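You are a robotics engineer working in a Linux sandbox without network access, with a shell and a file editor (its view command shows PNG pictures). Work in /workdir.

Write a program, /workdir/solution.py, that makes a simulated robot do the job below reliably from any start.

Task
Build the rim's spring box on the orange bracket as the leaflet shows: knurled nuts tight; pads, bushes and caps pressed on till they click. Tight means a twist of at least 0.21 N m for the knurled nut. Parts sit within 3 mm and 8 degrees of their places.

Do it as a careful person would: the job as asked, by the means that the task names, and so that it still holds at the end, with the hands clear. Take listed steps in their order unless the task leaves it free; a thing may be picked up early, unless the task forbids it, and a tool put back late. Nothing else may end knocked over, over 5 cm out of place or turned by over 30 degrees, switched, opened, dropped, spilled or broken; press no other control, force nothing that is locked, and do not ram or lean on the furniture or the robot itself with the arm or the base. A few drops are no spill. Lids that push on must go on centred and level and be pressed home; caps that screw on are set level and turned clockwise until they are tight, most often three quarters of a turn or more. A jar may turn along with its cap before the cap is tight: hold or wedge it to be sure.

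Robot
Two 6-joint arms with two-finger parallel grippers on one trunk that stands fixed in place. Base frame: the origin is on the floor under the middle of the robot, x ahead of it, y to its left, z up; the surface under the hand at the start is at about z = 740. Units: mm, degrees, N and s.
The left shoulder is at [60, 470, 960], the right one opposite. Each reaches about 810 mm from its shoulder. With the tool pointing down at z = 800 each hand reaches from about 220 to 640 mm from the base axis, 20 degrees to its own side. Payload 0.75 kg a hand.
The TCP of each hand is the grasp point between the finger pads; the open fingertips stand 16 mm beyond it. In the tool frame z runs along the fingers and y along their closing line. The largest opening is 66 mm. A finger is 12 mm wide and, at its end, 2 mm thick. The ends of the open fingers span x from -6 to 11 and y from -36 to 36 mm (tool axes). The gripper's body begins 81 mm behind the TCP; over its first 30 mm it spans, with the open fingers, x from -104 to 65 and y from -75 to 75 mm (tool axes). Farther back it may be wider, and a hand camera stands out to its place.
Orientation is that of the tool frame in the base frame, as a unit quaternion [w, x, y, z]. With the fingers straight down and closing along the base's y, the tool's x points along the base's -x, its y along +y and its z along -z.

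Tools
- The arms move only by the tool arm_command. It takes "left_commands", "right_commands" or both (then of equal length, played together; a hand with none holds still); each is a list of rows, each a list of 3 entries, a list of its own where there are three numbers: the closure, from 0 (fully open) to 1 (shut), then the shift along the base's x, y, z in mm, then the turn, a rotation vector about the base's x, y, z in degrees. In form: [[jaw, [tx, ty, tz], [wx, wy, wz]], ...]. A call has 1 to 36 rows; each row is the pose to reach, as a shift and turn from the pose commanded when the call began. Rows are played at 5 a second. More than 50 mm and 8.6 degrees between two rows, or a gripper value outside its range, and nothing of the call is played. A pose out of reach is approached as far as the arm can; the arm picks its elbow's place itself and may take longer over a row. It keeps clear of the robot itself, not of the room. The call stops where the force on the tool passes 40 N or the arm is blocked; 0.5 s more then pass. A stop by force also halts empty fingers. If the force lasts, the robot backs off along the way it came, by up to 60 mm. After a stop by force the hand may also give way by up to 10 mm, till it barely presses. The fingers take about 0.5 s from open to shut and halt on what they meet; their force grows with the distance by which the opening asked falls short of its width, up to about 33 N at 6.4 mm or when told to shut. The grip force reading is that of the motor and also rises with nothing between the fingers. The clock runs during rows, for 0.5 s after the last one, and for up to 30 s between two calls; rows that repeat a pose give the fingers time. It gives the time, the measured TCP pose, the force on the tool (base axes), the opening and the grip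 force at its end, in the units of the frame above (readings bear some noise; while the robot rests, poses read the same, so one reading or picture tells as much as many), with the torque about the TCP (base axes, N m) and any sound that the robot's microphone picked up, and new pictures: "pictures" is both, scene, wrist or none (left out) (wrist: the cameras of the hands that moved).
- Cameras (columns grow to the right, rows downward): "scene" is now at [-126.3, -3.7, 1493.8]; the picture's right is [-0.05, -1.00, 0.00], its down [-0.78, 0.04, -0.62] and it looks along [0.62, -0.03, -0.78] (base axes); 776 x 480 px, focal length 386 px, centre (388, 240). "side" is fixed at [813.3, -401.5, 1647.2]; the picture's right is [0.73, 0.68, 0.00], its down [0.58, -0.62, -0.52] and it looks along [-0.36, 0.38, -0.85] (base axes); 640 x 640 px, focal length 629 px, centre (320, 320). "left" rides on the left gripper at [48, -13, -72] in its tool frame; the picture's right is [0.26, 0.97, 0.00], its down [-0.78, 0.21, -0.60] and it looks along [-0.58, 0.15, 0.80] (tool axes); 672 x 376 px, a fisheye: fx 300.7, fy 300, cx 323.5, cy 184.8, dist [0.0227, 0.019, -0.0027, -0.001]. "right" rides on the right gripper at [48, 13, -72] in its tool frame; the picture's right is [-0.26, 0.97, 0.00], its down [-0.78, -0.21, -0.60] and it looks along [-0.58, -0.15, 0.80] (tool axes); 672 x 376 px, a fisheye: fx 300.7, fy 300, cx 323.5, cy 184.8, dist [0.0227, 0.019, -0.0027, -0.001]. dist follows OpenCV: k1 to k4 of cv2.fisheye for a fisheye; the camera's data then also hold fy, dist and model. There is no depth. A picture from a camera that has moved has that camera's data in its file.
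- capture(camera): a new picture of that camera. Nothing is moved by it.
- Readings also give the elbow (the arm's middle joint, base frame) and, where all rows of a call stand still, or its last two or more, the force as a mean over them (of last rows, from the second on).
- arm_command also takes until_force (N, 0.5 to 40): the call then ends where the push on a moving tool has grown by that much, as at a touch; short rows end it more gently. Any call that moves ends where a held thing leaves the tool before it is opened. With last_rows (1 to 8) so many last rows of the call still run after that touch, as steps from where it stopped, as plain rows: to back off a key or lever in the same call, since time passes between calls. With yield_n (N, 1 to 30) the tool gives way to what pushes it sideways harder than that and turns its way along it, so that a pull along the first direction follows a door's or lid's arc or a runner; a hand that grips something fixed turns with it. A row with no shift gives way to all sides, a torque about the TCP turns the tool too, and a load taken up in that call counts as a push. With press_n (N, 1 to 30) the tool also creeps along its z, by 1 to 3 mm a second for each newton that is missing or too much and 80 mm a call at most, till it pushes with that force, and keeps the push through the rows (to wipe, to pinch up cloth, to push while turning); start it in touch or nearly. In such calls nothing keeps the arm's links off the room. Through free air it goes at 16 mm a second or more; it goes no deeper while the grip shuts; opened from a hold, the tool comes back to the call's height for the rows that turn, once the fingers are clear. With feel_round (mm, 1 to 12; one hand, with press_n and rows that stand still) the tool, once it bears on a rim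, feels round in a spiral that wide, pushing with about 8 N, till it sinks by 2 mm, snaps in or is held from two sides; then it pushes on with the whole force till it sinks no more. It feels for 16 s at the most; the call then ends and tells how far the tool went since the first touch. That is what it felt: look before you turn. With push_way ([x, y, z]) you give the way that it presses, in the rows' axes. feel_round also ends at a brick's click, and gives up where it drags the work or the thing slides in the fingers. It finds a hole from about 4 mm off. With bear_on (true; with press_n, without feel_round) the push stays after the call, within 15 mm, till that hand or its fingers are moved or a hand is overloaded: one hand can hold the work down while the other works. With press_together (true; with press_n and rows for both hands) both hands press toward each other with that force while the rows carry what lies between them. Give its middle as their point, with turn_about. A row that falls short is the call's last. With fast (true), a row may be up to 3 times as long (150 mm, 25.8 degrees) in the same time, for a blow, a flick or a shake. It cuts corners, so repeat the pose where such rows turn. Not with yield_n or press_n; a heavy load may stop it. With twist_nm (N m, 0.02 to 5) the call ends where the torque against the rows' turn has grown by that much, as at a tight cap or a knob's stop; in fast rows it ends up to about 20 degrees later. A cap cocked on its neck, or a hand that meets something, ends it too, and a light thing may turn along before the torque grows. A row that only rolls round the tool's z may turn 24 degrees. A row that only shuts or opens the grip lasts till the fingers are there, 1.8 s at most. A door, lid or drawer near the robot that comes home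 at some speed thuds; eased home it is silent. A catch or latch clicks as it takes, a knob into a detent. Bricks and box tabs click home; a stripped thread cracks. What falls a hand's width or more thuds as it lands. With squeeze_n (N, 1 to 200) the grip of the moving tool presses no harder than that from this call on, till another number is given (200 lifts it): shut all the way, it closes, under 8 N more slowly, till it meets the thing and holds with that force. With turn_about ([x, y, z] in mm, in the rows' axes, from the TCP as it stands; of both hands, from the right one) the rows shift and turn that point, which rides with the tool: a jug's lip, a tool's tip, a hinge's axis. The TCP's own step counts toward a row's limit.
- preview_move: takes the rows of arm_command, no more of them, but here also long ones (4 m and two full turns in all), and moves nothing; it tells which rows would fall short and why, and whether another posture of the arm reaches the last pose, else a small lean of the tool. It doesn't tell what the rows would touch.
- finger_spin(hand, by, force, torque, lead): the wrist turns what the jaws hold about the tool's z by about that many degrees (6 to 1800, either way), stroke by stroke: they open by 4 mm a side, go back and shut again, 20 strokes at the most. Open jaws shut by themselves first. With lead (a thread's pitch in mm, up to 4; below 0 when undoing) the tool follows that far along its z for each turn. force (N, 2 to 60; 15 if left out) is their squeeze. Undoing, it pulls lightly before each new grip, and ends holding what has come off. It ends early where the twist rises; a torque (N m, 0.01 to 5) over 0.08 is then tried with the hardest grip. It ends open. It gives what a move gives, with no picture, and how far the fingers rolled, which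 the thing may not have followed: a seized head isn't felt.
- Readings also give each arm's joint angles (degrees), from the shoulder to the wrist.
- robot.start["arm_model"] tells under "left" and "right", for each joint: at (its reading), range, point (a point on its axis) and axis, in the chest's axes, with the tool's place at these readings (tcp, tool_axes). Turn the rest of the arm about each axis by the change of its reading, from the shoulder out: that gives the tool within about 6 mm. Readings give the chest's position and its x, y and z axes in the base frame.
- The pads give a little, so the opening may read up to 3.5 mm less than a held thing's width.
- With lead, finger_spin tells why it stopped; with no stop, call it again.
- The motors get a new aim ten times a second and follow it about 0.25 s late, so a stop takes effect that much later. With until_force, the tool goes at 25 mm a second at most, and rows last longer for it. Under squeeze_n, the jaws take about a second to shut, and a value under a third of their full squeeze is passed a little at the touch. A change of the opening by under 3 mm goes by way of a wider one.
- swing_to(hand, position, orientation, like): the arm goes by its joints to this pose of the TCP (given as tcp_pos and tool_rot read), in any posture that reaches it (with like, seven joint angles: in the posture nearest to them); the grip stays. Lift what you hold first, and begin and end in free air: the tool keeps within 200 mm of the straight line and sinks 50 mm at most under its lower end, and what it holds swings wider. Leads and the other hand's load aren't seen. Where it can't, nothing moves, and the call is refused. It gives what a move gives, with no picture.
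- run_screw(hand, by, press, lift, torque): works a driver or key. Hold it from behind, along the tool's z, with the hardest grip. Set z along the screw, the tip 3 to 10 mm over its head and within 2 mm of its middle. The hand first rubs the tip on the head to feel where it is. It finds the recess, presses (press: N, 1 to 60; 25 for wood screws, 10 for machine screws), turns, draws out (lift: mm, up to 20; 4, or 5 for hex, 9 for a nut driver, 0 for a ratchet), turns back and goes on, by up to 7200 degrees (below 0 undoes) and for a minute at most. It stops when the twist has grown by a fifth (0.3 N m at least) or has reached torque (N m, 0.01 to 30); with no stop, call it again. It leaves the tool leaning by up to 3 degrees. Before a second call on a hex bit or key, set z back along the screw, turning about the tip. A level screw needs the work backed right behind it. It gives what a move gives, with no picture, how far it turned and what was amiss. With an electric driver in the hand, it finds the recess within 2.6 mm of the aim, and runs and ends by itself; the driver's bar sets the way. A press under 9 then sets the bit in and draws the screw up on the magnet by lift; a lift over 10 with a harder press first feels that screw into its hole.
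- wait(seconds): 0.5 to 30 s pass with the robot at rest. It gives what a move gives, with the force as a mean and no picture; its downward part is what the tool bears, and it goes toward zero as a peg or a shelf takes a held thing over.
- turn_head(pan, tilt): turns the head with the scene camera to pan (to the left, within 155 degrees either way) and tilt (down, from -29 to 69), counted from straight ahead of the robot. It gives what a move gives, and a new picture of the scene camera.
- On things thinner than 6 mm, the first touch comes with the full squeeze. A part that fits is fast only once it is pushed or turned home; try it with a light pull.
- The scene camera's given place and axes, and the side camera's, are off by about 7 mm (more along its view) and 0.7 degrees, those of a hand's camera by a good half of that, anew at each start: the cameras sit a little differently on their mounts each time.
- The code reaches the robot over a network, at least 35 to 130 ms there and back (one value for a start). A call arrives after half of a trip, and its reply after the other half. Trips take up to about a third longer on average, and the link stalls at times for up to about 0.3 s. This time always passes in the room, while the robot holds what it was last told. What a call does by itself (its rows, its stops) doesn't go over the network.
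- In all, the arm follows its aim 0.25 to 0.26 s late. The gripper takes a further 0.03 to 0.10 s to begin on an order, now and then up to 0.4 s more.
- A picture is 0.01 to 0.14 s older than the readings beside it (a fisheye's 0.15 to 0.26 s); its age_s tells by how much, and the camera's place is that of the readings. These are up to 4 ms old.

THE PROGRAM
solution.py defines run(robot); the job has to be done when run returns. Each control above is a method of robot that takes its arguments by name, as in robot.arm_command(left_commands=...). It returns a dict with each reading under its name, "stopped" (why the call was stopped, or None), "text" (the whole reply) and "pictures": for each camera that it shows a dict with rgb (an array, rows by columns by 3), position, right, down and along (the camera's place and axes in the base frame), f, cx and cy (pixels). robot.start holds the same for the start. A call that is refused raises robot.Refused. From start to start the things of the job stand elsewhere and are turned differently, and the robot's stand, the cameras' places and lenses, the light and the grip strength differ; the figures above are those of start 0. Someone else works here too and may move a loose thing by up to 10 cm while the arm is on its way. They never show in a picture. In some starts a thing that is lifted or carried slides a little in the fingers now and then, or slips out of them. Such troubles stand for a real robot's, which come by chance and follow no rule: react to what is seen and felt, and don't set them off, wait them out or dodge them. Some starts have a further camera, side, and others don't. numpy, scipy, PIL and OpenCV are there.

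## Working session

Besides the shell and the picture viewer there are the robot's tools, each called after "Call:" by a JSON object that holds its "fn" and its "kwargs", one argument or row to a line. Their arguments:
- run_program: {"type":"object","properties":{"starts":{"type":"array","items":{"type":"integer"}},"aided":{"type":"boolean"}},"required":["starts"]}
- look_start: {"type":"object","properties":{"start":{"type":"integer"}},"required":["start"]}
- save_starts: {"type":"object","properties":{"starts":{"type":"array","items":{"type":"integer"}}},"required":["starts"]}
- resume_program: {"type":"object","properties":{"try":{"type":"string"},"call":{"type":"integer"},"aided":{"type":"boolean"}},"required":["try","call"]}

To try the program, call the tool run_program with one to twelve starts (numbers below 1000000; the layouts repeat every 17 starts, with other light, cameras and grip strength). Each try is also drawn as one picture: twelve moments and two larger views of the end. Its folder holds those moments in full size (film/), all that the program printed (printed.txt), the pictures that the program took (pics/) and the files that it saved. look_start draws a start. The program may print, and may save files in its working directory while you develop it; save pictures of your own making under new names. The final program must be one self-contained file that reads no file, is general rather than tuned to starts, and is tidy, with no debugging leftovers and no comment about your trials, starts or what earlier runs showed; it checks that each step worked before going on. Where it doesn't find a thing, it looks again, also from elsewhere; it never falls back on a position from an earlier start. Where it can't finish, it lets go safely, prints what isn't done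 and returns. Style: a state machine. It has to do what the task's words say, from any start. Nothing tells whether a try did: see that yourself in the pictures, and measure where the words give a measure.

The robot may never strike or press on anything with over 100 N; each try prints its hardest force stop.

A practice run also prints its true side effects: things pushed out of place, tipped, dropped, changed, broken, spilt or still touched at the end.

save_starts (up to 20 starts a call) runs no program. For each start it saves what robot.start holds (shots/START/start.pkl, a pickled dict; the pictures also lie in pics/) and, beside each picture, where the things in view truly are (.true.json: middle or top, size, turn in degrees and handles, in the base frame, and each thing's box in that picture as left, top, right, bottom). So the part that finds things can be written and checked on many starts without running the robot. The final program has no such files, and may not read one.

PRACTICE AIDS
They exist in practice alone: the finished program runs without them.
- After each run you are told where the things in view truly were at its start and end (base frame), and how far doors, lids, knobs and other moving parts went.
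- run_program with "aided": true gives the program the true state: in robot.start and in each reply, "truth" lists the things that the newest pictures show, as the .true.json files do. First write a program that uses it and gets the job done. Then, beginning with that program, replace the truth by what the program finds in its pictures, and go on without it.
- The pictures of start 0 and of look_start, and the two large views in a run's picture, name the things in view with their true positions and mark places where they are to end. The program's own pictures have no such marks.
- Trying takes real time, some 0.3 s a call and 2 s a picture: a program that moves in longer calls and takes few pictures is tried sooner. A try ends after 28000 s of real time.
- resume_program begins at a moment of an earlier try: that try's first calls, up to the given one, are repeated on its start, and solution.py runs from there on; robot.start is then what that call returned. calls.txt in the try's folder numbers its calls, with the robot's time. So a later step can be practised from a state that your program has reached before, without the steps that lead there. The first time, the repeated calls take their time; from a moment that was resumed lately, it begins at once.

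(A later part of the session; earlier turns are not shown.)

```bash
cd /workdir && cat src/e_world.py src/f_plans.py
```

```text
from d_arm import *  #dev

# ----------------------------------------------------------------------------
# Where things are
# ----------------------------------------------------------------------------

Find = namedtuple('Find', 'score proof pose rest')


class Part:
    """A small part: the site that it lies on or is fitted to, and its pose there."""

    def __init__(self, name, site, pose):
        self.name, self.kind, self.site, self.pose = name, KINDS[name], site, pose
        self.fitted = self.strayed = False


def top_view(picture, paint, height, cell):
    """Likeness to a paint on a level grid over the table, from -0.5 to 0.5 and 0 where unseen; and the grid."""
    xs, ys = np.arange(252, 860, cell), np.arange(-540, 541, cell)
    grid = np.stack(np.meshgrid(xs, ys, [TABLE_Z + height], indexing='ij'), -1)[:, :, 0]
    pixels = picture.project(carry(inv(picture.told), grid))
    return (sample(picture.likeness(paint), pixels) - 0.5) * np.float32(picture.shows(pixels)), grid


def find_slab(picture, slab, taken):
    """Best place for a site's base plate in the head's picture, away from the plates already taken."""
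    cell, border = 4, 14
    low, high = slab.corners.min(0), slab.corners.max(0)
    view, grid = top_view(picture, slab.paint, high[2], cell)
    for other in taken:
        flat = carry(inv(other.pose), grid) * [1, 1, 0] + UP
        view[other.distance(flat) < 8] = -0.5
    span = np.arange(-42, 43) * cell
    patch = np.stack(np.meshgrid(span, span, [1.0], indexing='ij'), -1)[:, :, 0]
    best = (-np.inf, None)
    for angle in range(-60, 61, 3):
        local = patch @ rot(z=angle)
        outside = np.maximum(low - local, local - high)[..., :2].max(-1)
        inner, ring = outside < 0, (outside > 2) & (outside < border)
        score = cv2.filter2D(view, -1, np.float32(inner / inner.sum() - ring / ring.sum()),
                             borderType=cv2.BORDER_CONSTANT)
        peak = np.unravel_index(np.argmax(score), score.shape)
        if score[peak] > best[0]:
            best = (score[peak], frame((*grid[peak][:2], TABLE_Z), rot(z=angle)))
    return best


class World:
    """The sites (bracket, rocker, trays, rack) as the head sees them, and the parts on them."""

    def __init__(self, link):
        self.link = link
        self.gains = grey_gains(link.latest['pictures']['scene']['rgb'])
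        self.places = {'table': frame(TABLE_Z * UP)}
        self.parts = [Part(name, kind.tray, slot) for name, kind in KINDS.items() for slot in kind.slots]

    def solids(self, site, without=None):
        solids = list(SITE_SHAPES[site])
        for part in self.parts:
            if part.site == site and part is not without:
                solids += placed(part.kind.solids, part.pose)
        return solids

    def part(self, name):
        """The next part of some name that is to be fitted, or else the last one that was."""
        return min((part for part in self.parts if part.name == name), key=lambda part: part.fitted)

    def seen_from(self, site, other):
        return inv(self.places[site]) @ self.places[other]

    def on_table(self, site, pose, part):
        """The middle of a part that has some pose at a site, in the table's frame."""
        return carry(self.seen_from('table', site) @ pose, part.kind.height / 2 * UP)

    def scene(self, views, without=None):
        """All known solids, in a frame in which views gives each site's pose."""
        solids = [solid for site, view in views.items() for solid in placed(self.solids(site, without), view)]
        return solids + placed(ROOM, views['table'] @ inv(self.places['table']))

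    def around(self, site, without=None):
        """All known solids in one site's frame."""
        return self.scene({other: self.seen_from(site, other) for other in self.places}, without)

    def head_picture(self, pan, tilt):
        self.link.call('turn_head', pan=pan, tilt=tilt)
        return Picture(self.link.call('capture', camera='scene')['pictures']['scene'], self.gains)

    def survey(self, picture):
        """Find the sites in a picture of the head's; gives those that are missing."""
        taken, missing, platform = [], [], placed(ROOM[1:], inv(picture.told) @ frame((20, 0, 0)))
        for site in SITE_SHAPES:
            shape = self.solids(site)
            if not shape or site == 'table':
                continue
            score, place = find_slab(picture, shape[0], taken)
            if score < 0.3:
                missing.append(site)
                continue
            fit = Fit(picture, shape, inv(picture.told) @ place, (6, 6, 0, 0, 0, 4), platform, (4, 3, 2), step=4.0)
            self.places[site] = picture.told @ fit.pose
            taken += placed(shape[:1], self.places[site])
            log('survey', site, self.places[site][:2, 3], round(heading(self.places[site]), 1), round(score, 2), round(fit.share, 2))  #dev
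        keep('survey', picture, [(self.solids(s), inv(picture.told) @ p) for s, p in self.places.items() if self.solids(s)])  #dev
        return missing

    def bearing(self, hand, site):
        if site not in hand.bearings:
            hand.bearings[site] = Bearing(shifted(self.places[site], hand.offset), hand.skew)
        return hand.bearings[site]

    def expect(self, hand, site):
        """A site's pose in the frame of a hand's camera, by the readings."""
        return hand.mount @ inv(self.bearing(hand, site).local(hand.pose))

    def sight(self, hand, site, picture, doubt=3.0):
        """Fit a site to a hand's picture and learn from it; gives the site's pose in the camera's frame.

        doubt is how far (mm) the site may be from where the hand expects it.
        """
        bearing, read = self.bearing(hand, site), hand.pose
        solids = self.solids(site)
        hiders = hand.in_view()
        expected = self.expect(hand, site)
        if site == 'table':
            return expected
        for doubt in sorted({doubt, max(doubt, 8.0), max(doubt, 30.0)}):
            steps = np.linspace(-doubt, doubt, 2 * int(np.ceil(doubt / 2.5)) + 1)
            turns = (0,) if doubt < 10 else (-9, -6, -3, 0, 3, 6, 9)
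            moves = [frame((x, y, 0), rot(z=a)) for a in turns for x in steps for y in steps]
            start = expected if doubt < 5 else best_guess(picture, solids, expected, moves, hiders, step=6.0)[0]
            fit = Fit(picture, solids, expected, doubt * np.array([0.5, 0.5, 0.3, 0.1, 0.1, 0.2]), hiders,
                      reaches=(8, 5, 3, 3) if doubt < 10 else (16, 12, 8, 5, 3, 3), start=start)
            if fit.backing > 0.67 or (fit.share > (0.65 if doubt < 5 else 0.5) and fit.count > min(4 * doubt, 50)):
                break
        else:
            log('sight failed', site, fit.share, fit.count, keep('lost ' + site, picture, [(solids, fit.pose, hiders)], expected=expected))  #dev
            return None
        log('  sight', site, untwist(inv(expected) @ fit.pose), 'share', round(fit.share, 2), fit.count, keep(site, picture, [(solids, fit.pose, hiders)], read=read, mount=hand.mount, gap=hand.gap))  #dev
        fresh = not bearing.known
        bearing.learn(read, inv(fit.pose) @ hand.mount)
        hand.skew = bearing.skew
        hand.offset = np.where([fresh, fresh, True], (bearing.place - self.places[site])[:3, 3], hand.offset)
        hand.bearings.pop('table', None)
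        return fit.pose

    def floors(self, site):
        """Points all over the faces on which a part can come to rest at a site."""
        faces = [((200, -520), (720, 520, 0))] * (site == 'table')
        faces += [(low, high) for low, high in map(bounds_of, self.solids(site)) if (high - low)[:2].prod() > 8000]
        floors = [np.stack(np.meshgrid(np.arange(low[0], high[0], 5), np.arange(low[1], high[1], 5), high[2]), -1).reshape(-1, 3)
                  for low, high in faces]
        return [points[LABEL.distance(points) > 9] if site == 'bracket' else points for points in floors]

    def leads(self, picture, views, scene, kind, most):
        """Where a picture shows a patch that may be a part of some kind: (score, site, point), best first.

        views holds each site's pose in the camera's frame, and scene all the solids known to be there.
        """
        inner = 0.65 * min(kind.radius, max(kind.height / 2, 0.7 * kind.radius), 6 if kind.height > 100 else 20)
        inner = 0.72 * kind.radius if kind.height < kind.radius / 2 else inner
        outer = min(np.hypot(kind.radius, kind.height / 2), 2 * kind.radius) + 3
        ring = np.array([rot(z=turn)[:2, 0] for turn in range(0, 360, 30)])
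        found = []
        for site, view in views.items():
            for feet in self.floors(site):
                middle = carry(view, feet + min(kind.radius, kind.height / 2) * UP)
                shown = picture.shows(picture.project(middle), 8) & (middle[:, 2] > 0)
                feet, middle = feet[shown], middle[shown]
                if len(feet):
                    distance = np.linalg.norm(middle, axis=1)
                    spokes = ring * (picture.focal[0] / distance)[:, None, None]
                    inside, outside = (picture.project(middle)[:, None] + radius * spokes for radius in (inner, outer))
                    contrast = np.linalg.norm(sample(picture.rgb, inside) - sample(picture.rgb, outside), axis=2)
                    score = np.percentile(contrast / (contrast + 25), 30, axis=1) * sample(picture.likeness(kind.paint), inside).mean(1)
                    best = np.flatnonzero(score > 0.15)
                    free = first_hit(scene, np.zeros(3), unit(middle[best]))[0] > distance[best]
                    free &= clearance(scene, middle[best, None]) > min(kind.height / 2 - 0.5, 4)
                    found += [(score[k], site, feet[k], middle[k]) for k in best[free]]
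        leads = []
        for lead in sorted(found, key=lambda lead: -lead[0]):
            if len(leads) < most and all(length(lead[3] - other[3]) > 25 for other in leads):
                leads.append(lead)
        return [lead[:3] for lead in leads]


def grid(*halves, steps=(1.5, 1.5, 1.5, 3.0, 3.0, 3.0)):
    """Moves that cover so much to each side along and about x, y and z."""
    spans = [np.linspace(-half, half, 2 * int(np.ceil(half / step)) + 1) for half, step in zip(halves, steps)]
    return [twist(v) for v in np.stack(np.meshgrid(*spans), -1).reshape(-1, 6)]


def find_part(picture, solids, pivot, guess, hiders, doubt, slack):
    """Fit a part's solids to a picture; gives its pose in the camera's frame, and the fit.

    pivot is a frame on the part; doubt (how far to search) and slack go by its axes.
    """
    solids = placed(solids, inv(pivot))
    step = 1.0 if len(solids) < 5 else 2.0
    start, _ = best_guess(picture, solids, guess @ pivot, grid(*doubt), hiders, step=1.5 * step, gap=2.5)
    fit = Fit(picture, solids, guess @ pivot, slack, hiders, reaches=(6, 4, 3, 3), step=step, start=start)
    log('  part', untwist(inv(guess @ pivot) @ fit.pose), 'share', round(fit.share, 2), 'cover', round(fit.cover, 2), fit.count, keep('part', picture, [(solids, fit.pose, hiders)], guess=guess, pivot=pivot))  #dev
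    return fit.pose @ inv(pivot), fit


def unevenness(picture, kind, pose):
    """By what share the brightness varies over the middle of a round part's upper end."""
    ring = np.array([rot(z=turn)[:, 0] for turn in range(0, 360, 20)])
    points = np.array([ring * share * kind.radius for share in (0.05, 0.18, 0.3, 0.4, 0.5)]) + kind.height * UP
    low, middle, high = np.percentile(sample(picture.rgb, picture.project(carry(pose, points))).sum(-1), [8, 50, 92])
    return (high - low) / (middle + 30)


def identify(picture, kind, foot, scene):
    """How a part lies best near a point of a level face (a frame in the camera's); gives a score and its pose."""
    sight_line = np.linspace(0, 1, 30)[:, None] * foot[:3, 3]
    hiders = [solid for solid in scene if clearance([solid], sight_line) < 25 + kind.height / 2]
    long = kind.height > 100
    along = max(kind.height / 2 - kind.radius, 0) + 7.5
    moves = [frame((x, y, 0)) for x in np.linspace(-along, along, 15 if along > 9 else 7) for y in np.linspace(-7.5, 7.5, 7)]

    def roughly(rest):
        lying = abs(rest[2, 2]) < 0.5
        level = frame(R=rot(z=np.degrees(np.arctan2(rest[1, 2], rest[0, 2])) * lying))
        base, score = best_guess(picture, placed(kind.solids, inv(level) @ rest), foot @ level, moves, hiders, step=2.5, gap=2.0)
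        return score + (not lying), base, inv(level) @ rest

    def closely(base, rest):
        solids = placed(kind.solids, rest)
        fit = Fit(picture, solids, base, (4, 4, 1.5, 0.3, 0.3, 8), hiders, reaches=(5, 4, 3, 3), step=1.0)
        proof = evidence(picture, solids, fit.pose, hiders) / (2 * np.pi * kind.radius + 2 * kind.height)
        score = fit.share ** (1 + long) * min(fit.cover + 0.4, 1) * min(fit.count / max(kind.height, 30), 1) + 0.3 * proof
        axis = carry(fit.pose @ rest, np.outer(np.linspace(0.2, 0.8, 9), kind.height * UP))
        return Find(score * (clearance(scene, axis) > -1.5), proof, fit.pose @ rest, rest)

    tries = sorted(map(roughly, kind.rests(5 if long else 15)), key=lambda one: -one[0])[:8]
    finds = sorted((closely(base, rest) for _, base, rest in tries), key=lambda find: -find.score)
    best = finds[0]
    if kind.twin or long:
        return best.score, best.pose

    # Which end faces the camera: a cap's closed end is evenly lit, and other parts differ in their inner edges.
    finds.append(closely(best.pose @ inv(best.rest), best.rest @ frame(kind.height * UP, rot(x=180))))
    axis = best.pose[:3, 2] * -np.sign(best.pose[:3, 2] @ best.pose[:3, 3])
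    upper, lower = (max(finds, key=lambda find: find.score + 9 * (way * axis @ find.pose[:3, 2] > 0.8)) for way in (1, -1))
    if kind.closed:
        shows_upper = unevenness(picture, kind, upper.pose) < 0.21
    else:
        shows_upper = upper.score - lower.score + 0.6 * (upper.proof - lower.proof) > -0.05
    return best.score, (upper if shows_upper else lower).pose
from e_world import *  #dev

# ----------------------------------------------------------------------------
# Planning
# ----------------------------------------------------------------------------

LIFTING_RADIUS = 520.0
BEARABLE_COST = 130.0


def footprint(slab, step=12.0):
    """Points round the edge of a base plate."""
    return np.vstack([a + np.outer(np.linspace(0, 1, 2 + int(length(b - a) / step)), b - a)
                      for a, b, _, _ in slab.edges if a[2] == b[2] > 0])


def plates(world, but):
    """The base plates of all sites but one."""
    return [solid for site, place in world.places.items() if site not in (but, 'table')
            for solid in placed(world.solids(site)[:1], place)]


def free_spot(world, spot):
    """The place (x, y, heading) nearest to a spot at which the bracket keeps off the trays."""
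    others, edge = plates(world, 'bracket'), footprint(SITE_SHAPES['bracket'][0]) * [1, 1, 0.5]
    changes = np.array([(x, y, 0) for x in range(-12, 1, 3) for y in range(-9, 10, 3)], float)
    room = clearance(others, np.array([carry(standing(*(spot + change)), edge) for change in changes]))
    return spot + changes[np.argmin((changes ** 2).sum(1) + 4 * np.maximum(12 - room, 0) ** 2)]


def slide_path(world, goal):
    """Places of the bracket from where it stands to goal (x, y, heading), keeping off the trays."""
    start = world.places['bracket']
    first = np.array([start[0, 3], start[1, 3], heading(start)])
    others = plates(world, 'bracket')
    edge = footprint(SITE_SHAPES['bracket'][0]) * [1, 1, 0.5]
    changes = np.array([(0, y, a) for y in range(-39, 40, 3) for a in range(-21, 22, 3)], float)
    effort = ((changes[:, None] - changes) ** 2).sum(2) * 0.05
    count = max(2, int(abs(goal[0] - first[0]) / 15))
    straight = [first + (np.asarray(goal) - first) * (k + 1) / count for k in range(count)]
    middle = len(changes) // 2
    cost, choices = np.where(np.arange(len(changes)) == middle, 0, np.inf), []
    for spot in straight:
        points = np.array([carry(standing(*(spot + change)), edge) for change in changes])
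        total = cost + effort
        choices.append(total.argmin(1))
        cost = total.min(1) + np.maximum(25 - clearance(others, points), 0) ** 2 * 0.1
    index, path = middle, []
    for spot, choice in zip(straight[::-1], choices[::-1]):
        path.insert(0, standing(*(spot + changes[index])))
        index = choice[index]
    return path


def tow_path(world):
    """Places of the rocker on its way round the trays to where the left arm can lift it."""
    start = world.places['rocker']
    others = plates(world, 'rocker')
    edge = footprint(KINDS['rocker'].solids[0]) * [1, 1, 0.5]
    options = []
    for angle in range(80, 181, 10):
        for count in range(12):
            path = [shifted(start, rot(z=angle)[:, 0] * 30 * k) for k in range(count + 1)]
            inward = (SHOULDERS['left'] - carry(path[-1], FIN)) * [1, 1, 0]
            rest = max(length(inward) - LIFTING_RADIUS, 0)
            path += [shifted(path[-1], unit(inward) * d) for d in np.linspace(0, rest, int(rest / 30) + 2)[1:]]
            room = clearance(others, np.array([carry(place, edge) for place in path[1:]])).min()
            options.append((30 * count + rest + 40 * max(18 - room, 0), path[1:]))
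    return min(options, key=lambda option: option[0])[1]


def standing(x, y, turn):
    return frame((x, y, TABLE_Z), rot(z=turn))


def strain(side, reads):
    """Cost of each of some poses for an arm: infinite out of its range, least upright and in the middle of it."""
    def angle(a, b):
        return np.degrees(np.arccos(np.clip((a * b).sum(-1), -1, 1)))

    along = reads[:, :3, 2]
    wrist = reads[:, :3, 3] - HAND_LENGTH * along - SHOULDERS[side]
    reach = np.linalg.norm(wrist, axis=1)
    droop = (np.arccos(np.minimum(reach / ARM_LENGTH, 1)) - np.arcsin(wrist[:, 2] / reach))[:, None]
    ahead = unit(wrist * [1, 1, 0])
    forearm = np.cos(droop) * ahead - np.sin(droop) * UP
    hinge = unit(np.cross(forearm, along))
    swivel, bend, roll = angle(hinge, np.cross(UP, ahead)), angle(forearm, along), angle(hinge, reads[:, :3, 1])
    tilt = angle(along, -UP)
    cost = (np.maximum(reach - 560, 0) / 10) ** 2 + (np.maximum(28 - bend, 0) / 4) ** 2 + roll * 0.03 + tilt * 0.25
    possible = (reach < FULL_STRETCH - 3) & (reach > 250) & (swivel < 80) & (bend > 12) & (bend < 116) & (roll < 140) & (tilt < 62)
    return np.where(possible, cost, np.inf)


def crowding(things, bounds, body, tools):
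    """Cost of each of some tool poses for how near the gripper's body comes to things, which lie within bounds."""
    wanted = 9.0
    points = np.vstack([carry(tool, body) for tool in tools])
    x, y, z = points.T.copy()
    lows, highs = bounds[:, 0] - wanted, bounds[:, 1] + wanted
    room = np.full(len(tools), wanted)
    for k in np.flatnonzero(((lows < points.max(0)) & (highs > points.min(0))).all(1)):
        near = np.flatnonzero((z < highs[k, 2]) & (x > lows[k, 0]) & (x < highs[k, 0]) & (y > lows[k, 1]) & (y < highs[k, 1]))
        if len(near):
            tool, point = np.divmod(near, len(body))
            underfoot = (bounds[k, 1, 2] < carry(tools[0], TIP)[2] + 1) & (body[point, 2] > TIP[2] - 8)
            np.minimum.at(room, tool, things[k].distance(carry(inv(things[k].pose), points[near])) + wanted * underfoot)
    return (wanted - room) * 3 + np.maximum(2 - room, 0) * 30


def best_approach(world, hand, site, part, seat, hold, rise=0.0):
    """The best turn about its own axis for a part that is to be at seat in some hold; and its cost."""
    bearing = world.bearing(hand, site)
    seats = seat @ part.kind.turns
    costs = np.maximum(strain(hand.side, bearing.read(seats @ hold)),
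                       strain(hand.side, bearing.read(frame(10 * UP) @ seats @ frame(rise * UP) @ hold)))
    best = (seat, np.inf)
    if np.isinf(costs).all():
        return best
    things = [solid for solid in world.around(site, part) if not isinstance(solid, Hole)]
    bounds = np.array([bounds_of(solid) for solid in things])
    body = np.vstack([gripper_points(hand.side, part.kind.width + more) for more in (0, 12)])
    for batch in np.array_split(np.argsort(costs), max(len(costs) // 6, 1)):
        if costs[batch[0]] >= best[1]:
            break
        total = costs[batch] + crowding(things, bounds, body, seats[batch] @ hold)
        best = min(best, (seats[batch[np.argmin(total)]], total.min()), key=lambda option: option[1])
    return best


def choose_hold(world, hand, part, holds, seat=None, rise=0.0):
    """The hold that suits both where a part lies and its seat, the part's pose turned to suit that, and the cost."""
    options = []
    for hold, penalty in holds:
        turned, cost = best_approach(world, hand, part.site, part, part.pose, hold)
        cost += penalty
        if seat is not None and part.kind.is_round and np.isfinite(cost):
            cost += best_approach(world, hand, 'bracket', part, seat, hold, rise)[1]
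        options.append((hold, turned, cost))
        if len(options) > 2 and options[-3][2] < min(options[-2][2], cost, 15):
            break
    return min(options, key=lambda option: option[2])


def berths(world, part):
    """Ways for a part to stand or lie on the table, at places well apart that leave room for the fingers."""
    points = np.array([(x, y, 8.0) for x in range(280, 531, 25) for y in range(-325, 326, 25)])
    things = [solid for solid in world.around('table', part) if solid.paint != 'table']
    room = clearance(things, points[:, None]) - part.kind.height / 2
    spots = []
    for k in np.argsort(0.03 * np.abs(points[:, 1]) - np.minimum(room, 60)):
        if room[k] > 20 and all(length(points[k, :2] - spot[:2, 3]) > 90 for spot in spots):
            spots.append(frame(points[k] * [1, 1, 0]))
    return [spot @ rest for spot in spots[:8] for rest in part.kind.rests(60) if rest[2, 2] > -0.5]


def plan_regrasp(world, hands, part, onward):
    """The first of up to three moves by which a part gets to lie handy, on the table.

    onward gives the cost of going on from a pose there. Gives the hand, its hold, where it is to lay
    the part, and the hold that it ends in: the part may tip by one step as it is set down.
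    """
    holds = part.kind.tumbling_holds()
    poses = berths(world, part)

    def costs(site, pose):
        return [[best_approach(world, hand, site, part, pose, hold)[1] for hold in holds] for hand in hands]

    take = np.array([costs('table', berth) for berth in poses])
    tipped = np.array([np.roll(take, -tip, 2) + 15 * abs(tip) for tip in (-1, 0, 1)])
    leave, rest = tipped.min(0), np.array([onward(berth) for berth in poses])
    for _ in range(2):
        rest = np.minimum(rest, 60 + (take + (leave + rest[:, None, None]).min(0)).min((1, 2)))
    total = costs(part.site, part.pose) + leave + rest[:, None, None]
    berth, hand, hold = best = np.unravel_index(np.argmin(total), total.shape)
    log('regrasp', hands[hand].side, 'hold', 15 * hold, 'tip', np.argmin(tipped[:, berth, hand, hold]) - 1, poses[berth][:3, 3], poses[berth][:3, 2], 'total', total[best], 'rest', rest[berth])  #dev
    if total[best] > 3 * BEARABLE_COST:
        raise Trouble(f'no hand can get at the {part.name}')
    last = (hold + np.argmin(tipped[:, berth, hand, hold]) - 1) % len(holds)
    return hands[hand], holds[hold], poses[berth], holds[last]
```

```bash
cd /workdir && cat src/g_job.py
```

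```text
from f_plans import *  #dev

# ----------------------------------------------------------------------------
# Skills
# ----------------------------------------------------------------------------

HEAD_ANGLES = [(0.0, 48.0), (-12.0, 56.0), (12.0, 42.0)]
# By how many degrees the bracket turns in the fingers, for each mm of the way and each mm of the pull's lever.
SLEW = 0.003
# Parts that may tip in the fingers when they bear on a stud's end, and then seem to have entered.
TIPPING = ('rocker', 'washer')
LEVEL = np.array([1, 1, 0, 1, 1, 1])


class Missing(Trouble):
    """A part is not where it was thought to be."""


def squared(pose):
    """A part's pose in the tool's frame, once the fingers have turned it square to their faces."""
    nearest = pose[:3, np.argmax(np.abs(pose[1, :3]))]
    if abs(pose[1, 2]) < 0.7 and abs(nearest[1]) < 0.999:
        return pose
    turn = Rotation.align_vectors([[0, np.sign(nearest[1]), 0]], [nearest])[0].as_matrix()
    return frame(TIP - turn @ TIP, turn) @ pose


class Job:
    """What the two hands can do with the kit."""

    def __init__(self, robot):
        self.link = Link(robot)
        self.hands = {side: Hand(self.link, side) for side in SHOULDERS}
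        self.world = World(self.link)
        self.doubts = []

    def other(self, hand):
        return self.hands['left' if hand.side == 'right' else 'right']

    # Looking

    def survey(self):
        """Find all sites anew with the head, from other angles if need be; gives the picture."""
        for hand in self.hands.values():
            hand.park()
            hand.bearings.clear()
        for pan, tilt in HEAD_ANGLES:
            picture = self.world.head_picture(pan, tilt)
            missing = self.world.survey(picture)
            if not missing:
                return picture
        raise Trouble(f'the {missing[0]} is not to be seen')

    def look(self, hand, site, doubt=3.0):
        picture = hand.photograph()
        seen = self.world.sight(hand, site, picture, doubt)
        if seen is None:
            raise Trouble(f'the {site} is not where it was')
        return picture, seen

    def viewpoint(self, hand, site, point, distance, turn=0.0):
        """A pose, clear of everything, from which the hand sees a point of a site between its open fingers."""
        bearing, things = self.world.bearing(hand, site), self.world.around(site)
        target, body = carry(bearing.place, point), gripper_points(hand.side, FULL_OPENING)
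        heading_out = rot(z=outward(hand.side, target))
        for more in (0, 20, 40, 70, 110):
            spot = (-5 if distance > 100 else -25, 0, distance + more)
            views = [tool_at(target, heading_out @ rot(y=-lean) @ pointing(turn), spot) for lean in range(0, 46, 5)]
            view = next((view for view in views if stretch(hand.side, view) < EASY_STRETCH), views[-1])
            if clearance(things, carry(bearing.local(view), body)) > 18:
                break
        return view

    def get_bearing(self, hand, site, point):
        """Have a first look at a site from well above, if this hand has not seen it yet."""
        bearing = self.world.bearing(hand, site)
        if not bearing.known and site != 'table':
            hand.travel(self.viewpoint(hand, site, point, 115))
            self.look(hand, site, 30)
        return bearing

    def rehearse(self, hand, tool):
        """Look at the bracket with the open hand from a pose in which a load will hide much of it."""
        hand.opening = FULL_OPENING
        bearing = self.get_bearing(hand, 'bracket', HINGE)
        hand.travel(bearing.read(tool))
        self.look(hand, 'bracket', 8)

    def come_over(self, hand, seat):
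        """Bring an open hand to where it sees a seat on the bracket."""
        hand.opening = FULL_OPENING
        self.other(hand).park()
        hand.travel(self.viewpoint(hand, 'bracket', seat[:3, 3], 85))

    def inspect(self, hand, part, seat, span):
        """How far along its axis, within a span, a part sits from its seat; None if it is not there."""
        picture, seen = self.look(hand, 'bracket', 8)
        hiders = hand.in_view() + placed(self.world.solids('bracket', part), seen)
        stretches = np.linspace(*span, 2 + int(np.ptp(span) / 18) * (part.kind.height > 100))
        half = (stretches[1] - stretches[0]) / 2
        fits = [find_part(picture, part.kind.face, frame(), seen @ seat @ frame((start + half) * UP), hiders,
                          (1.5, 1.5, half, 0, 0, 0), (0.7, 0.7, half, 1, 1, 1)) for start in stretches[:-1]]
        found, fit = max(fits, key=lambda pair: pair[1].share)
        log('INSPECT', part.name, untwist(inv(seen @ seat) @ found), round(fit.share, 2), round(fit.cover, 2), truth(part.name))  #dev
        if part.name == 'spring' and fit.share < 0.5:
            return CUP_RIM if fit.cover > 0.75 else None
        off = (inv(seen @ seat) @ found)[2, 3]
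        return off if fit.share > 0.4 and fit.cover > 0.4 and off > min(span[0] + 1, -5) else None

    def look_for(self, hand, part, point, distance, turn=0.0):
        """Look round a point of the table for a part; gives finds as (score, site, pose), best first."""
        world = self.world
        hand.opening = FULL_OPENING
        hand.travel(self.viewpoint(hand, 'table', point, distance, turn))
        picture = hand.photograph()
        away = {site: clearance(world.solids(site)[:1], carry(world.seen_from(site, 'table'), [point]))
                for site in world.places if site != 'table' and world.solids(site)}
        if min(away.values()) < 130:
            world.sight(hand, min(away, key=away.get), picture, 8)
        views = {site: world.expect(hand, site) for site in (*away, 'table')}
        scene = hand.in_view() + world.scene(views)
        finds = []
        for _, site, foot in world.leads(picture, views, scene, part.kind, 7 if distance > 100 else 60):
            if distance > 100 or length(carry(world.seen_from('table', site), foot) - point) < 25 + part.kind.height / 2:
                score, pose = identify(picture, part.kind, views[site] @ frame(foot), scene)
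                finds.append((score, site, inv(views[site]) @ pose))
        finds.sort(key=lambda find: -find[0])
        log('LOOK FOR', part.name, np.array(point), distance, [(round(s, 2), site, world.on_table(site, p, part).round().tolist(), p[:3, 2].round(1).tolist()) for s, site, p in finds], truth(part.name), keep('hunt', picture, [(part.kind.solids, views[site] @ p, scene) for _, site, p in finds], views=views, scene=scene, name=part.name, places=world.places.copy(), floors={s: world.floors(s) for s in views if s != 'table'}))  #dev
        return finds

    def confirm(self, part, site, pose):
        """Look closely at a find, along its axis if it lies; gives whether it is the part, and notes where."""
        for _ in range(2):
            point = self.world.on_table(site, pose, part)
            hand, turn = self.nearer_hand(point), 0.0
            axis = self.world.seen_from('table', site)[:3, :3] @ pose[:3, 2]
            if abs(axis[2]) < 0.5:
                turn = wrap(2 * (np.degrees(np.arctan2(axis[1], axis[0])) - outward(hand.side, point))) / 2
            finds = self.look_for(hand, part, point, 60 + 0.25 * part.kind.height, turn)
            if not finds or finds[0][0] < 0.55:
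                return False
            _, site, pose = finds[0]
            if abs(pose[2, 2]) > 0.5:
                break
        part.site, part.pose, part.strayed = site, pose, True
        return True

    def nearer_hand(self, point):
        """The hand on a point's side of the table, with the other one out of its way."""
        hand = self.hands['left' if point[1] > 0 else 'right']
        self.other(hand).park()
        return hand

    def still_there(self, part):
        """Whether a part lies just where it is thought to."""
        point = self.world.on_table(part.site, part.pose, part)
        hand = self.nearer_hand(point)
        hand.opening = FULL_OPENING
        hand.travel(self.viewpoint(hand, 'table', point, 60 + 0.25 * part.kind.height))
        try:
            return self.locate(hand, part, part.kind.tumbling_holds()[0], True) > 0.6
        except Trouble:
            return False

    def hunt(self, part, last):
        """Look for a stray part: where the head sees something like it, round its last place, then all over."""
        world, picture = self.world, self.survey()
        views = {site: inv(picture.told) @ place for site, place in world.places.items()}
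        scene = world.scene(views) + [placed([HAND_BULK], inv(picture.told) @ hand.pose)[0] for hand in self.hands.values()]
        leads = [(score, carry(world.seen_from('table', site), foot))
                 for score, site, foot in world.leads(picture, views, scene, part.kind, 4)]
        leads.sort(key=lambda lead: length(lead[1] - last) / 800 - lead[0])
        log('HUNT', part.name, last, [(round(float(s), 2), p.round().tolist()) for s, p in leads], keep('head', picture, [], views=views, scene=world.scene(views), name=part.name, places=world.places.copy(), floors={s: world.floors(s) for s in views if s != 'table'}))  #dev
        points = [point for _, point in leads[:1]] + [last] + [point for _, point in leads[1:]]
        points += [np.array([x, y, 0.0]) for y in (-220, -1, 220) for x in (330, 560)]
        for k, point in enumerate(points):
            if all(length(point - earlier) > 40 for earlier in points[:k]):
                finds = self.look_for(self.nearer_hand(point), part, point, 125)
                if any(self.confirm(part, site, pose) for score, site, pose in finds[:2] if score > 0.4):
                    return True
        return False

    # Moving the bracket

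    def bracket_places(self):
        """Where the bracket stands by what each hand has seen of it since the survey."""
        bearings = [hand.bearings.get('bracket') for hand in self.hands.values()]
        return [self.world.places['bracket'] @ inv(bearing.first) @ bearing.place
                for bearing in bearings if bearing and bearing.known]

    def drag(self, goal):
        """Take the bracket by a lug, beside its hole and the hinge, and slide it to a spot (x, y, heading)."""
        world, place = self.world, self.world.places['bracket']
        x, z, opening = (-35.5, 31, 20) if world.part('rocker').fitted else (-39.5, 23, 36)
        forward, leftward = goal[:2] - place[:2, 3]
        lugs = sorted((('left', 52), ('right', -52)),
                      key=lambda lug: abs(heading(place) + SLEW * (x * leftward - lug[1] * forward)))
        grips = [(self.hands[side], tool_at((x, y, z), pointing(0, lean))) for lean in range(0, 50, 3) for side, y in lugs]
        hand, grip = next((pair for pair in grips if stretch(pair[0].side, place @ pair[1]) < EASY_STRETCH), grips[-1])
        log('drag', hand.side, rotvec(grip[:3, :3] @ pointing(0).T))  #dev
        bearing = world.bearing(hand, 'bracket')
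        hand.opening = 36
        hand.travel(bearing.read(shifted(grip, (-20, 0, 85))))
        self.look(hand, 'bracket', 30)
        hand.move(bearing.read(shifted(grip, (0, 0, 38))))
        self.look(hand, 'bracket')
        hand.opening = opening
        hand.move(bearing.read(grip), pace=6)
        hand.settle(bearing.read(grip), 2.0, 2.0)
        hand.jaws(0, squeeze_n=200)
        log('gap', hand.gap)  #dev
        self.look(hand, 'bracket')
        hand.offset = bearing.place[:3, 3] - place[:3, 3]
        body = gripper_points(hand.side, opening)
        path = [p for p in slide_path(world, goal) if clearance(ROOM[1:], carry(p @ grip, body)) > 14]
        held, sag = inv(bearing.place) @ hand.pose, hand.sag
        for want in path + path[-1:]:
            want = shifted(want, hand.offset)
            now = hand.pose @ inv(held)
            level = frame(now[:3, 3] * [1, 1, 0] + bearing.place[2, 3] * UP, rot(z=heading(now)))
            hand.move(want @ inv(bearing.place) @ level @ held, pace=8, learn=0.5)
            now = hand.pose @ inv(held)
            bearing.place = frame(now[:3, 3], rot(z=heading(now)))
            self.look(hand, 'bracket', 8)
            log('lag', want[:2, 3], offset_of(want, bearing.place), 'sag', hand.sag - sag)  #dev
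        hand.sag = sag
        hand.relax()
        hand.jaws(opening)
        hand.rise(30)

    # Taking a part

    def locate(self, hand, part, hold, first):
        """Look at a part from the hand that is about to take it, and correct its place; gives how well it fits."""
        picture, seen = self.look(hand, part.site, 8 if first else 3)
        if part.site == part.name:
            return 1.0
        pivot = inv(part.pose) @ frame(carry(part.pose @ hold, TIP))
        hiders = hand.in_view() + placed(self.world.solids(part.site, part), seen)
        turn = 2.0 if abs(part.pose[2, 2]) < 0.5 else 0.0
        doubt, slack, reach = (6, 6, 0, 0, 0, 0), (4, 4, 0.3, turn / 2, turn / 2, turn), 0
        if part.strayed:
            slack = (20, 20, 2 if part.site == 'table' else 0.5, turn / 4, turn / 4, 4 * turn)
            if first:
                doubt, reach = (6, 6, 0, 0, 0, 3 * turn), 24 if part.site == 'table' else 6
        fits = []
        for move in sorted(grid(reach, reach, 0, 0, 0, 0, steps=(12,) * 6), key=lambda move: length(move[:3, 3])):
            fits.append(find_part(picture, part.kind.solids, pivot, seen @ move @ part.pose, hiders, doubt, slack))
            if fits[-1][1].share > 0.8:
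                break
        found, fit = max(fits, key=lambda pair: pair[1].share * min(pair[1].cover + 0.4, 1))
        if fit.share < 0.45 or fit.cover < 0.2:
            raise Missing(f'the {part.name} is not where it was')
        part.pose = inv(seen) @ found
        return fit.share

    def pick(self, hand, part, hold):
        """Take a part in a hold, and measure how it sits in the fingers."""
        world, site, width = self.world, part.site, part.kind.width
        hand.opening = width + (14 if part.strayed else 22)
        bearing = self.get_bearing(hand, site, carry(part.pose @ hold, TIP))
        hand.travel(bearing.read(part.pose @ hold @ frame(-42 * UP)))
        self.locate(hand, part, hold, True)
        hand.move(bearing.read(part.pose @ hold @ frame(-24 * UP)), pace=6)
        self.locate(hand, part, hold, False)
        by_touch = part.strayed and part.name == 'washer'
        goal = bearing.read(shifted(part.pose @ hold, 4 * by_touch * UP))
        hand.move(goal, pace=6, learn=0.7)
        hand.settle(goal, 1.2, 1.4)
        if by_touch:
            hand.dip(8, TIP)
        hand.jaws(0, rows=5, squeeze_n=30)
        log('gap', hand.gap, hand.reading('gripper_force'))  #dev
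        if not max(width - 4, 2) < hand.gap < width + (3 if part.kind.is_round else 10):
            raise Missing(f'the {part.name} was missed')
        lying, part.site, part.strayed, hand.load = part.pose, hand.side, False, part

        def take_over():
            off = carry(inv(bearing.local(hand.pose)) @ lying @ hold, TIP) - TIP
            part.pose = frame(off * [1, 0, 1]) @ squared(inv(hold))
            log('  off', off)  #dev

        take_over()
        if site != part.name:
            picture = hand.photograph()
            if part.name != 'pin' and world.sight(hand, site, picture) is not None:
                take_over()
            self.weigh_up(hand, picture, 0.5)

    def tow(self, hand):
        """Slide the held rocker toward the shoulder, which cannot lift it at a long reach."""
        bearing, sag = hand.bearings['rocker'], hand.sag
        offset = bearing.place @ inv(self.world.places['rocker'])
        for place in tow_path(self.world):
            bearing.place = offset @ place
            tools = [bearing.read(hold) for hold, _ in FIN_HOLDS]
            want = next((T for T in tools if stretch(hand.side, T) < EASY_STRETCH), tools[-1])
            hand.move(want, pace=8, learn=0.3)
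            hand.sag = np.clip(hand.sag, sag - 0.8, sag + 0.8)
            log('tow', place[:2, 3], offset_of(want, hand.pose), hand.sag - sag, hand.reading('force'))  #dev
        hand.load.pose = inv(FIN_HOLDS[0][0])
        for _ in range(2):
            hand.move(shifted(want, 40 * UP), pace=8)
        self.weigh_up(hand, hand.photograph(), 4.0)

    def weigh_up(self, hand, picture, slip):
        """Measure how the part sits in the fingers, in which it may have slid by slip; gives whether it was found."""
        part = hand.load
        if not hand.holding:
            raise Trouble(f'the {part.name} has left the fingers')
        pivot = inv(part.pose) @ frame(TIP - [0, 0, 4])
        long = part.name in ('rocker', 'pin')
        swing = 2 * slip if part.name == 'rocker' else 0
        slack = (1 + slip, 0.2 + swing / 5, slip, 0.3 + swing, slip * (0.6 if part.name == 'pin' else 1), 0.3 + 0.5 * long)
        search = (3 + slip, 0, 1.5 + slip, swing, 2 * slip * long, 0)
        down = unit(hand.pose[2, :3] * [-1, 0, -1])
        slides = range(6, 31 if part.name in ('spring', 'rocker') else 7, 6)
        trials = [(0, (0,) * 6), (0, search)] + [(slid, search) for slid in slides if slip >= 2]
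        trials += [(0, (3, 0, 3, 12, 15, 0))] * (swing >= 2)
        best, pose = 0.35, part.pose
        if part.name == 'washer' and slip >= 1:
            found, fit = find_part(picture, part.kind.solids, pivot, hand.mount @ part.pose, hand.fingers_in_view(),
                                   (3, 0, 1.5, 0, 0, 0), (2, 0.2, 1, 0.3, 8, 0.3))
            if fit.share > 0.75 and length(offset_of(found, hand.mount @ part.pose)[3:]) > 9:
                part.pose = inv(hand.mount) @ found
                log('  TIPPED', rotvec(part.pose[:3, :3] @ pose[:3, :3].T))  #dev
                return True
        for slid, doubt in trials:
            guess = hand.mount @ shifted(part.pose, slid * down)
            found, fit = find_part(picture, part.kind.solids, pivot, guess, hand.fingers_in_view(), doubt, slack)
            if part.name == 'pin' and (inv(hand.mount) @ found @ pivot)[2, 3] < (part.pose @ pivot)[2, 3]:
                # Its depth shows poorly, and it cannot have risen in the fingers.
                found, fit = find_part(picture, part.kind.solids, pivot, guess, hand.fingers_in_view(), LEVEL * doubt, LEVEL * slack)
            if fit.share > best + 0.1 * bool(slid):
                best, pose = fit.share + 0.08, inv(hand.mount) @ found
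            if best > 0.8:
                break
        log('  in hand', part.name, untwist(pose @ inv(part.pose)), round(best - 0.08, 2))  #dev
        part.pose = pose
        return best > 0.6

    # Bringing a part to its seat

    def tool_for(self, hand, seat, rise=0.0):
        """The tool's reading that has the held part so far along its axis from a seat."""
        return self.world.bearing(hand, 'bracket').read(seat @ frame(rise * UP) @ inv(hand.load.pose))

    def off_seat(self, hand, seat):
        """Where the held part is in its seat's frame, by the readings."""
        return inv(seat) @ self.world.bearing(hand, 'bracket').local(hand.pose) @ hand.load.pose

    def axis(self, hand, seat):
        return self.world.bearing(hand, 'bracket').place[:3, :3] @ seat[:3, 2]

    def view(self, hand, doubt=3.0, slip=0.3):
        """Measure anew where the held part is over the bracket; gives False if it may have tipped in the fingers."""
        if hand.load.name == 'rocker':
            found = self.weigh_up(hand, hand.photograph(), slip)
            return self.watch(hand, doubt) or found
        return self.weigh_up(hand, self.look(hand, 'bracket', doubt)[0], slip) or hand.load.name not in TIPPING

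    def watch(self, hand, doubt):
        """Correct a hand's bearing by where the other hand sees its load, which hides the bracket from it."""
        watcher, bearing, part = self.other(hand), self.world.bearing(hand, 'bracket'), hand.load
        picture, seen = self.look(watcher, 'bracket', 8)
        tool = seen @ bearing.local(hand.pose)
        hiders = watcher.in_view() + placed(fingers(hand.gap), tool) + placed(self.world.solids('bracket'), seen)
        reach = min(doubt, 15)
        found, fit = find_part(picture, part.kind.solids, frame(FIN), tool @ part.pose, hiders,
                               (reach, reach, reach / 3, 0, 0, 0), (reach, reach, 2, 0.7, 0.7, 2))
        log('WATCH', untwist(inv(tool @ part.pose) @ found), round(fit.share, 2), 'sees', untwist(inv(seen) @ found), truth('rocker'), truth('bracket'), [(x['name'], x.get('yaw'), x.get('tilt')) for x in (TRUTH[0] or []) if x['name'].endswith(('rocker', 'bracket'))])  #dev
        if fit.share > 0.6:
            bearing.learn(hand.pose, inv(seen) @ found @ inv(part.pose))
        return fit.share > 0.6

    def carry_to(self, hand, seat, rise):
        """Bring the held part near the start of its way to the seat; gives the seat, turned to suit the hand."""
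        world, part = self.world, hand.load
        seat, cost = best_approach(world, hand, 'bracket', part, seat, inv(part.pose), rise)
        log('place', rotvec((seat @ inv(part.pose))[:3, :3] @ pointing(0).T), round(cost, 0))  #dev
        known = world.bearing(hand, 'bracket').known
        hand.travel(shifted(self.tool_for(hand, seat, rise + 12 * np.sign(rise)), (15 if known else 30) * UP))
        self.view(hand, 8 if known else 30, 2.0)
        return seat

    def line_up(self, hand, seat, rise, nose):
        """Set the held part's nose just before the entry, on the line along which it will be fed; gives the miss."""
        for gap, within in ((10, 2.0), (7, 0.6), (7, 0.7), (7, 0.9)):
            point = carry(hand.load.pose, nose * UP)
            way = hand.arc(point) if seat[2, 2] > 0.9 else self.axis(hand, seat) * np.sign(rise)
            hand.settle(shifted(self.tool_for(hand, seat, rise), gap * way), within, 0.45 * gap, point, way)
            self.view(hand)
            point = carry(hand.load.pose, nose * UP)
            miss = carry(hand.pose, point) - carry(self.tool_for(hand, seat, rise), point)
            log('line up', round(length(np.cross(miss, way)), 1), round(miss @ way, 1), rotvec(self.off_seat(hand, seat)[:3, :3]))  #dev
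            if length(np.cross(miss, way)) < 0.8:
                break
        return length(np.cross(miss, way))

    def feed(self, hand, seat, rise, learn=0.0):
        """Move the held part along its axis to so far from the seat; gives where it got to."""
        hand.move(self.tool_for(hand, seat, rise), pace=5, learn=learn)
        off = self.off_seat(hand, seat)
        log('feed', round(rise, 1), off[:3, 3], rotvec(off[:3, :3]), hand.reading('force'))  #dev
        return off[2, 3]

    def push(self, hand, seat, rise, amount):
        force = hand.push(-np.sign(rise) * self.axis(hand, seat), amount, hand.load.pose[:3, 3])
        off = self.off_seat(hand, seat)  #dev
        log('push', amount, round(force, 1), off[:3, 3], rotvec(off[:3, :3]), hand.reading('force'))  #dev
        return force

    def engage(self, hand, seat, rise, nose, bite, patience):
        """Get the held part past the entry of its seat by bite mm; after patience misses the hand feels for it."""
        out = np.sign(rise)

        def in_line():
            off = self.off_seat(hand, seat)
            return length(carry(off, nose * UP)[:2]) < 4 and off[2, 2] > np.cos(np.radians(15))

        def entered():
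            return self.link.clicked or ((rise - self.off_seat(hand, seat)[2, 3]) * out > bite and in_line())

        for misses in range(5):
            if self.line_up(hand, seat, rise, nose) > 2.5:
                continue
            if seat[2, 2] > 0.9:
                hand.dip(self.off_seat(hand, seat)[2, 3] - rise + bite + 1.5, hand.load.pose[:3, 3])
                log('dip', self.off_seat(hand, seat)[:3, 3], hand.reading('force'))  #dev
            else:
                self.feed(hand, seat, rise - (bite + 2) * out)
            if in_line() and not entered():
                self.push(hand, seat, rise, 5)
            upright = hand.load.name not in TIPPING or self.view(hand, 4, 1.0)
            log('MISSED at', self.off_seat(hand, seat)[:3, 3], upright) if not (upright and entered()) else 0  #dev
            if upright and in_line() and not entered() and misses >= patience:
                hand.feel_round(-out * self.axis(hand, seat), 6)
                log('felt', self.off_seat(hand, seat)[:3, 3])  #dev
                upright = self.view(hand, 8, 1.0)
            if upright and entered():
                return
            hand.relax()
            self.withdraw(hand, seat, rise)
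            if seat[2, 2] < 0.9:
                hand.rise(15)
            self.view(hand, 8, 2.0)
        raise Trouble(f'the {hand.load.name} does not go on')

    def slide(self, hand, seat, end):
        """Lead the engaged part on to so far from the seat, or till it sticks."""
        at = self.off_seat(hand, seat)[2, 3]
        way = np.sign(end - at)
        for stop in np.linspace(at, end, int(abs(end - at) / 22) + 2)[1:]:
            if (stop - self.feed(hand, seat, stop)) * way > 7:
                break

    def withdraw(self, hand, seat, rise):
        """Lead the held part straight back out of its seat, if it is in there."""
        off, out = self.off_seat(hand, seat)[:3, 3], np.sign(rise)
        if length(off[:2]) < 25 and (off[2] - rise) * out < 5:
            hand.move(shifted(hand.pose, (rise + 14 * out - off[2]) * self.axis(hand, seat)), pace=5, learn=0)

    # Letting go

    def let_go(self, hand, pose, site='bracket', room=9):
        """Open the fingers while they still bear on the part a little, since a pull would draw it off again."""
        part = hand.load
        hand.relax(0.5)
        hand.jaws(part.kind.width + room, squeeze_n=200)
        part.site, part.pose, hand.load = site, pose, None
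        hand.relax()

    def lay_down(self, hand, berths, hold=None):
        """Put the held part on the table, in the handiest of some poses there."""
        part = hand.load
        hold = inv(part.pose) if hold is None else hold
        berth, _ = min((best_approach(self.world, hand, 'table', part, berth, hold) for berth in berths),
                       key=lambda option: option[1])
        tool = self.world.bearing(hand, 'table').read(berth @ hold)
        hand.travel(shifted(tool, 30 * UP))
        hand.settle(shifted(tool, 12 * UP), 5, 3)
        hand.dip(hand.pose[2, 3] - tool[2, 3] + 5, TIP)
        log('laid', offset_of(hand.pose, tool), hand.reading('force'))  #dev
        self.let_go(hand, berth, 'table')
        part.strayed = True
        hand.move(hand.pose @ frame(-40 * UP), pace=8)

    def come_clear(self, hand):
        """Open an empty hand a little and lift it off whatever it is at."""
        if not hand.parked:
            hand.jaws(min(hand.gap + 14, FULL_OPENING), squeeze_n=200)
            hand.rise()
```

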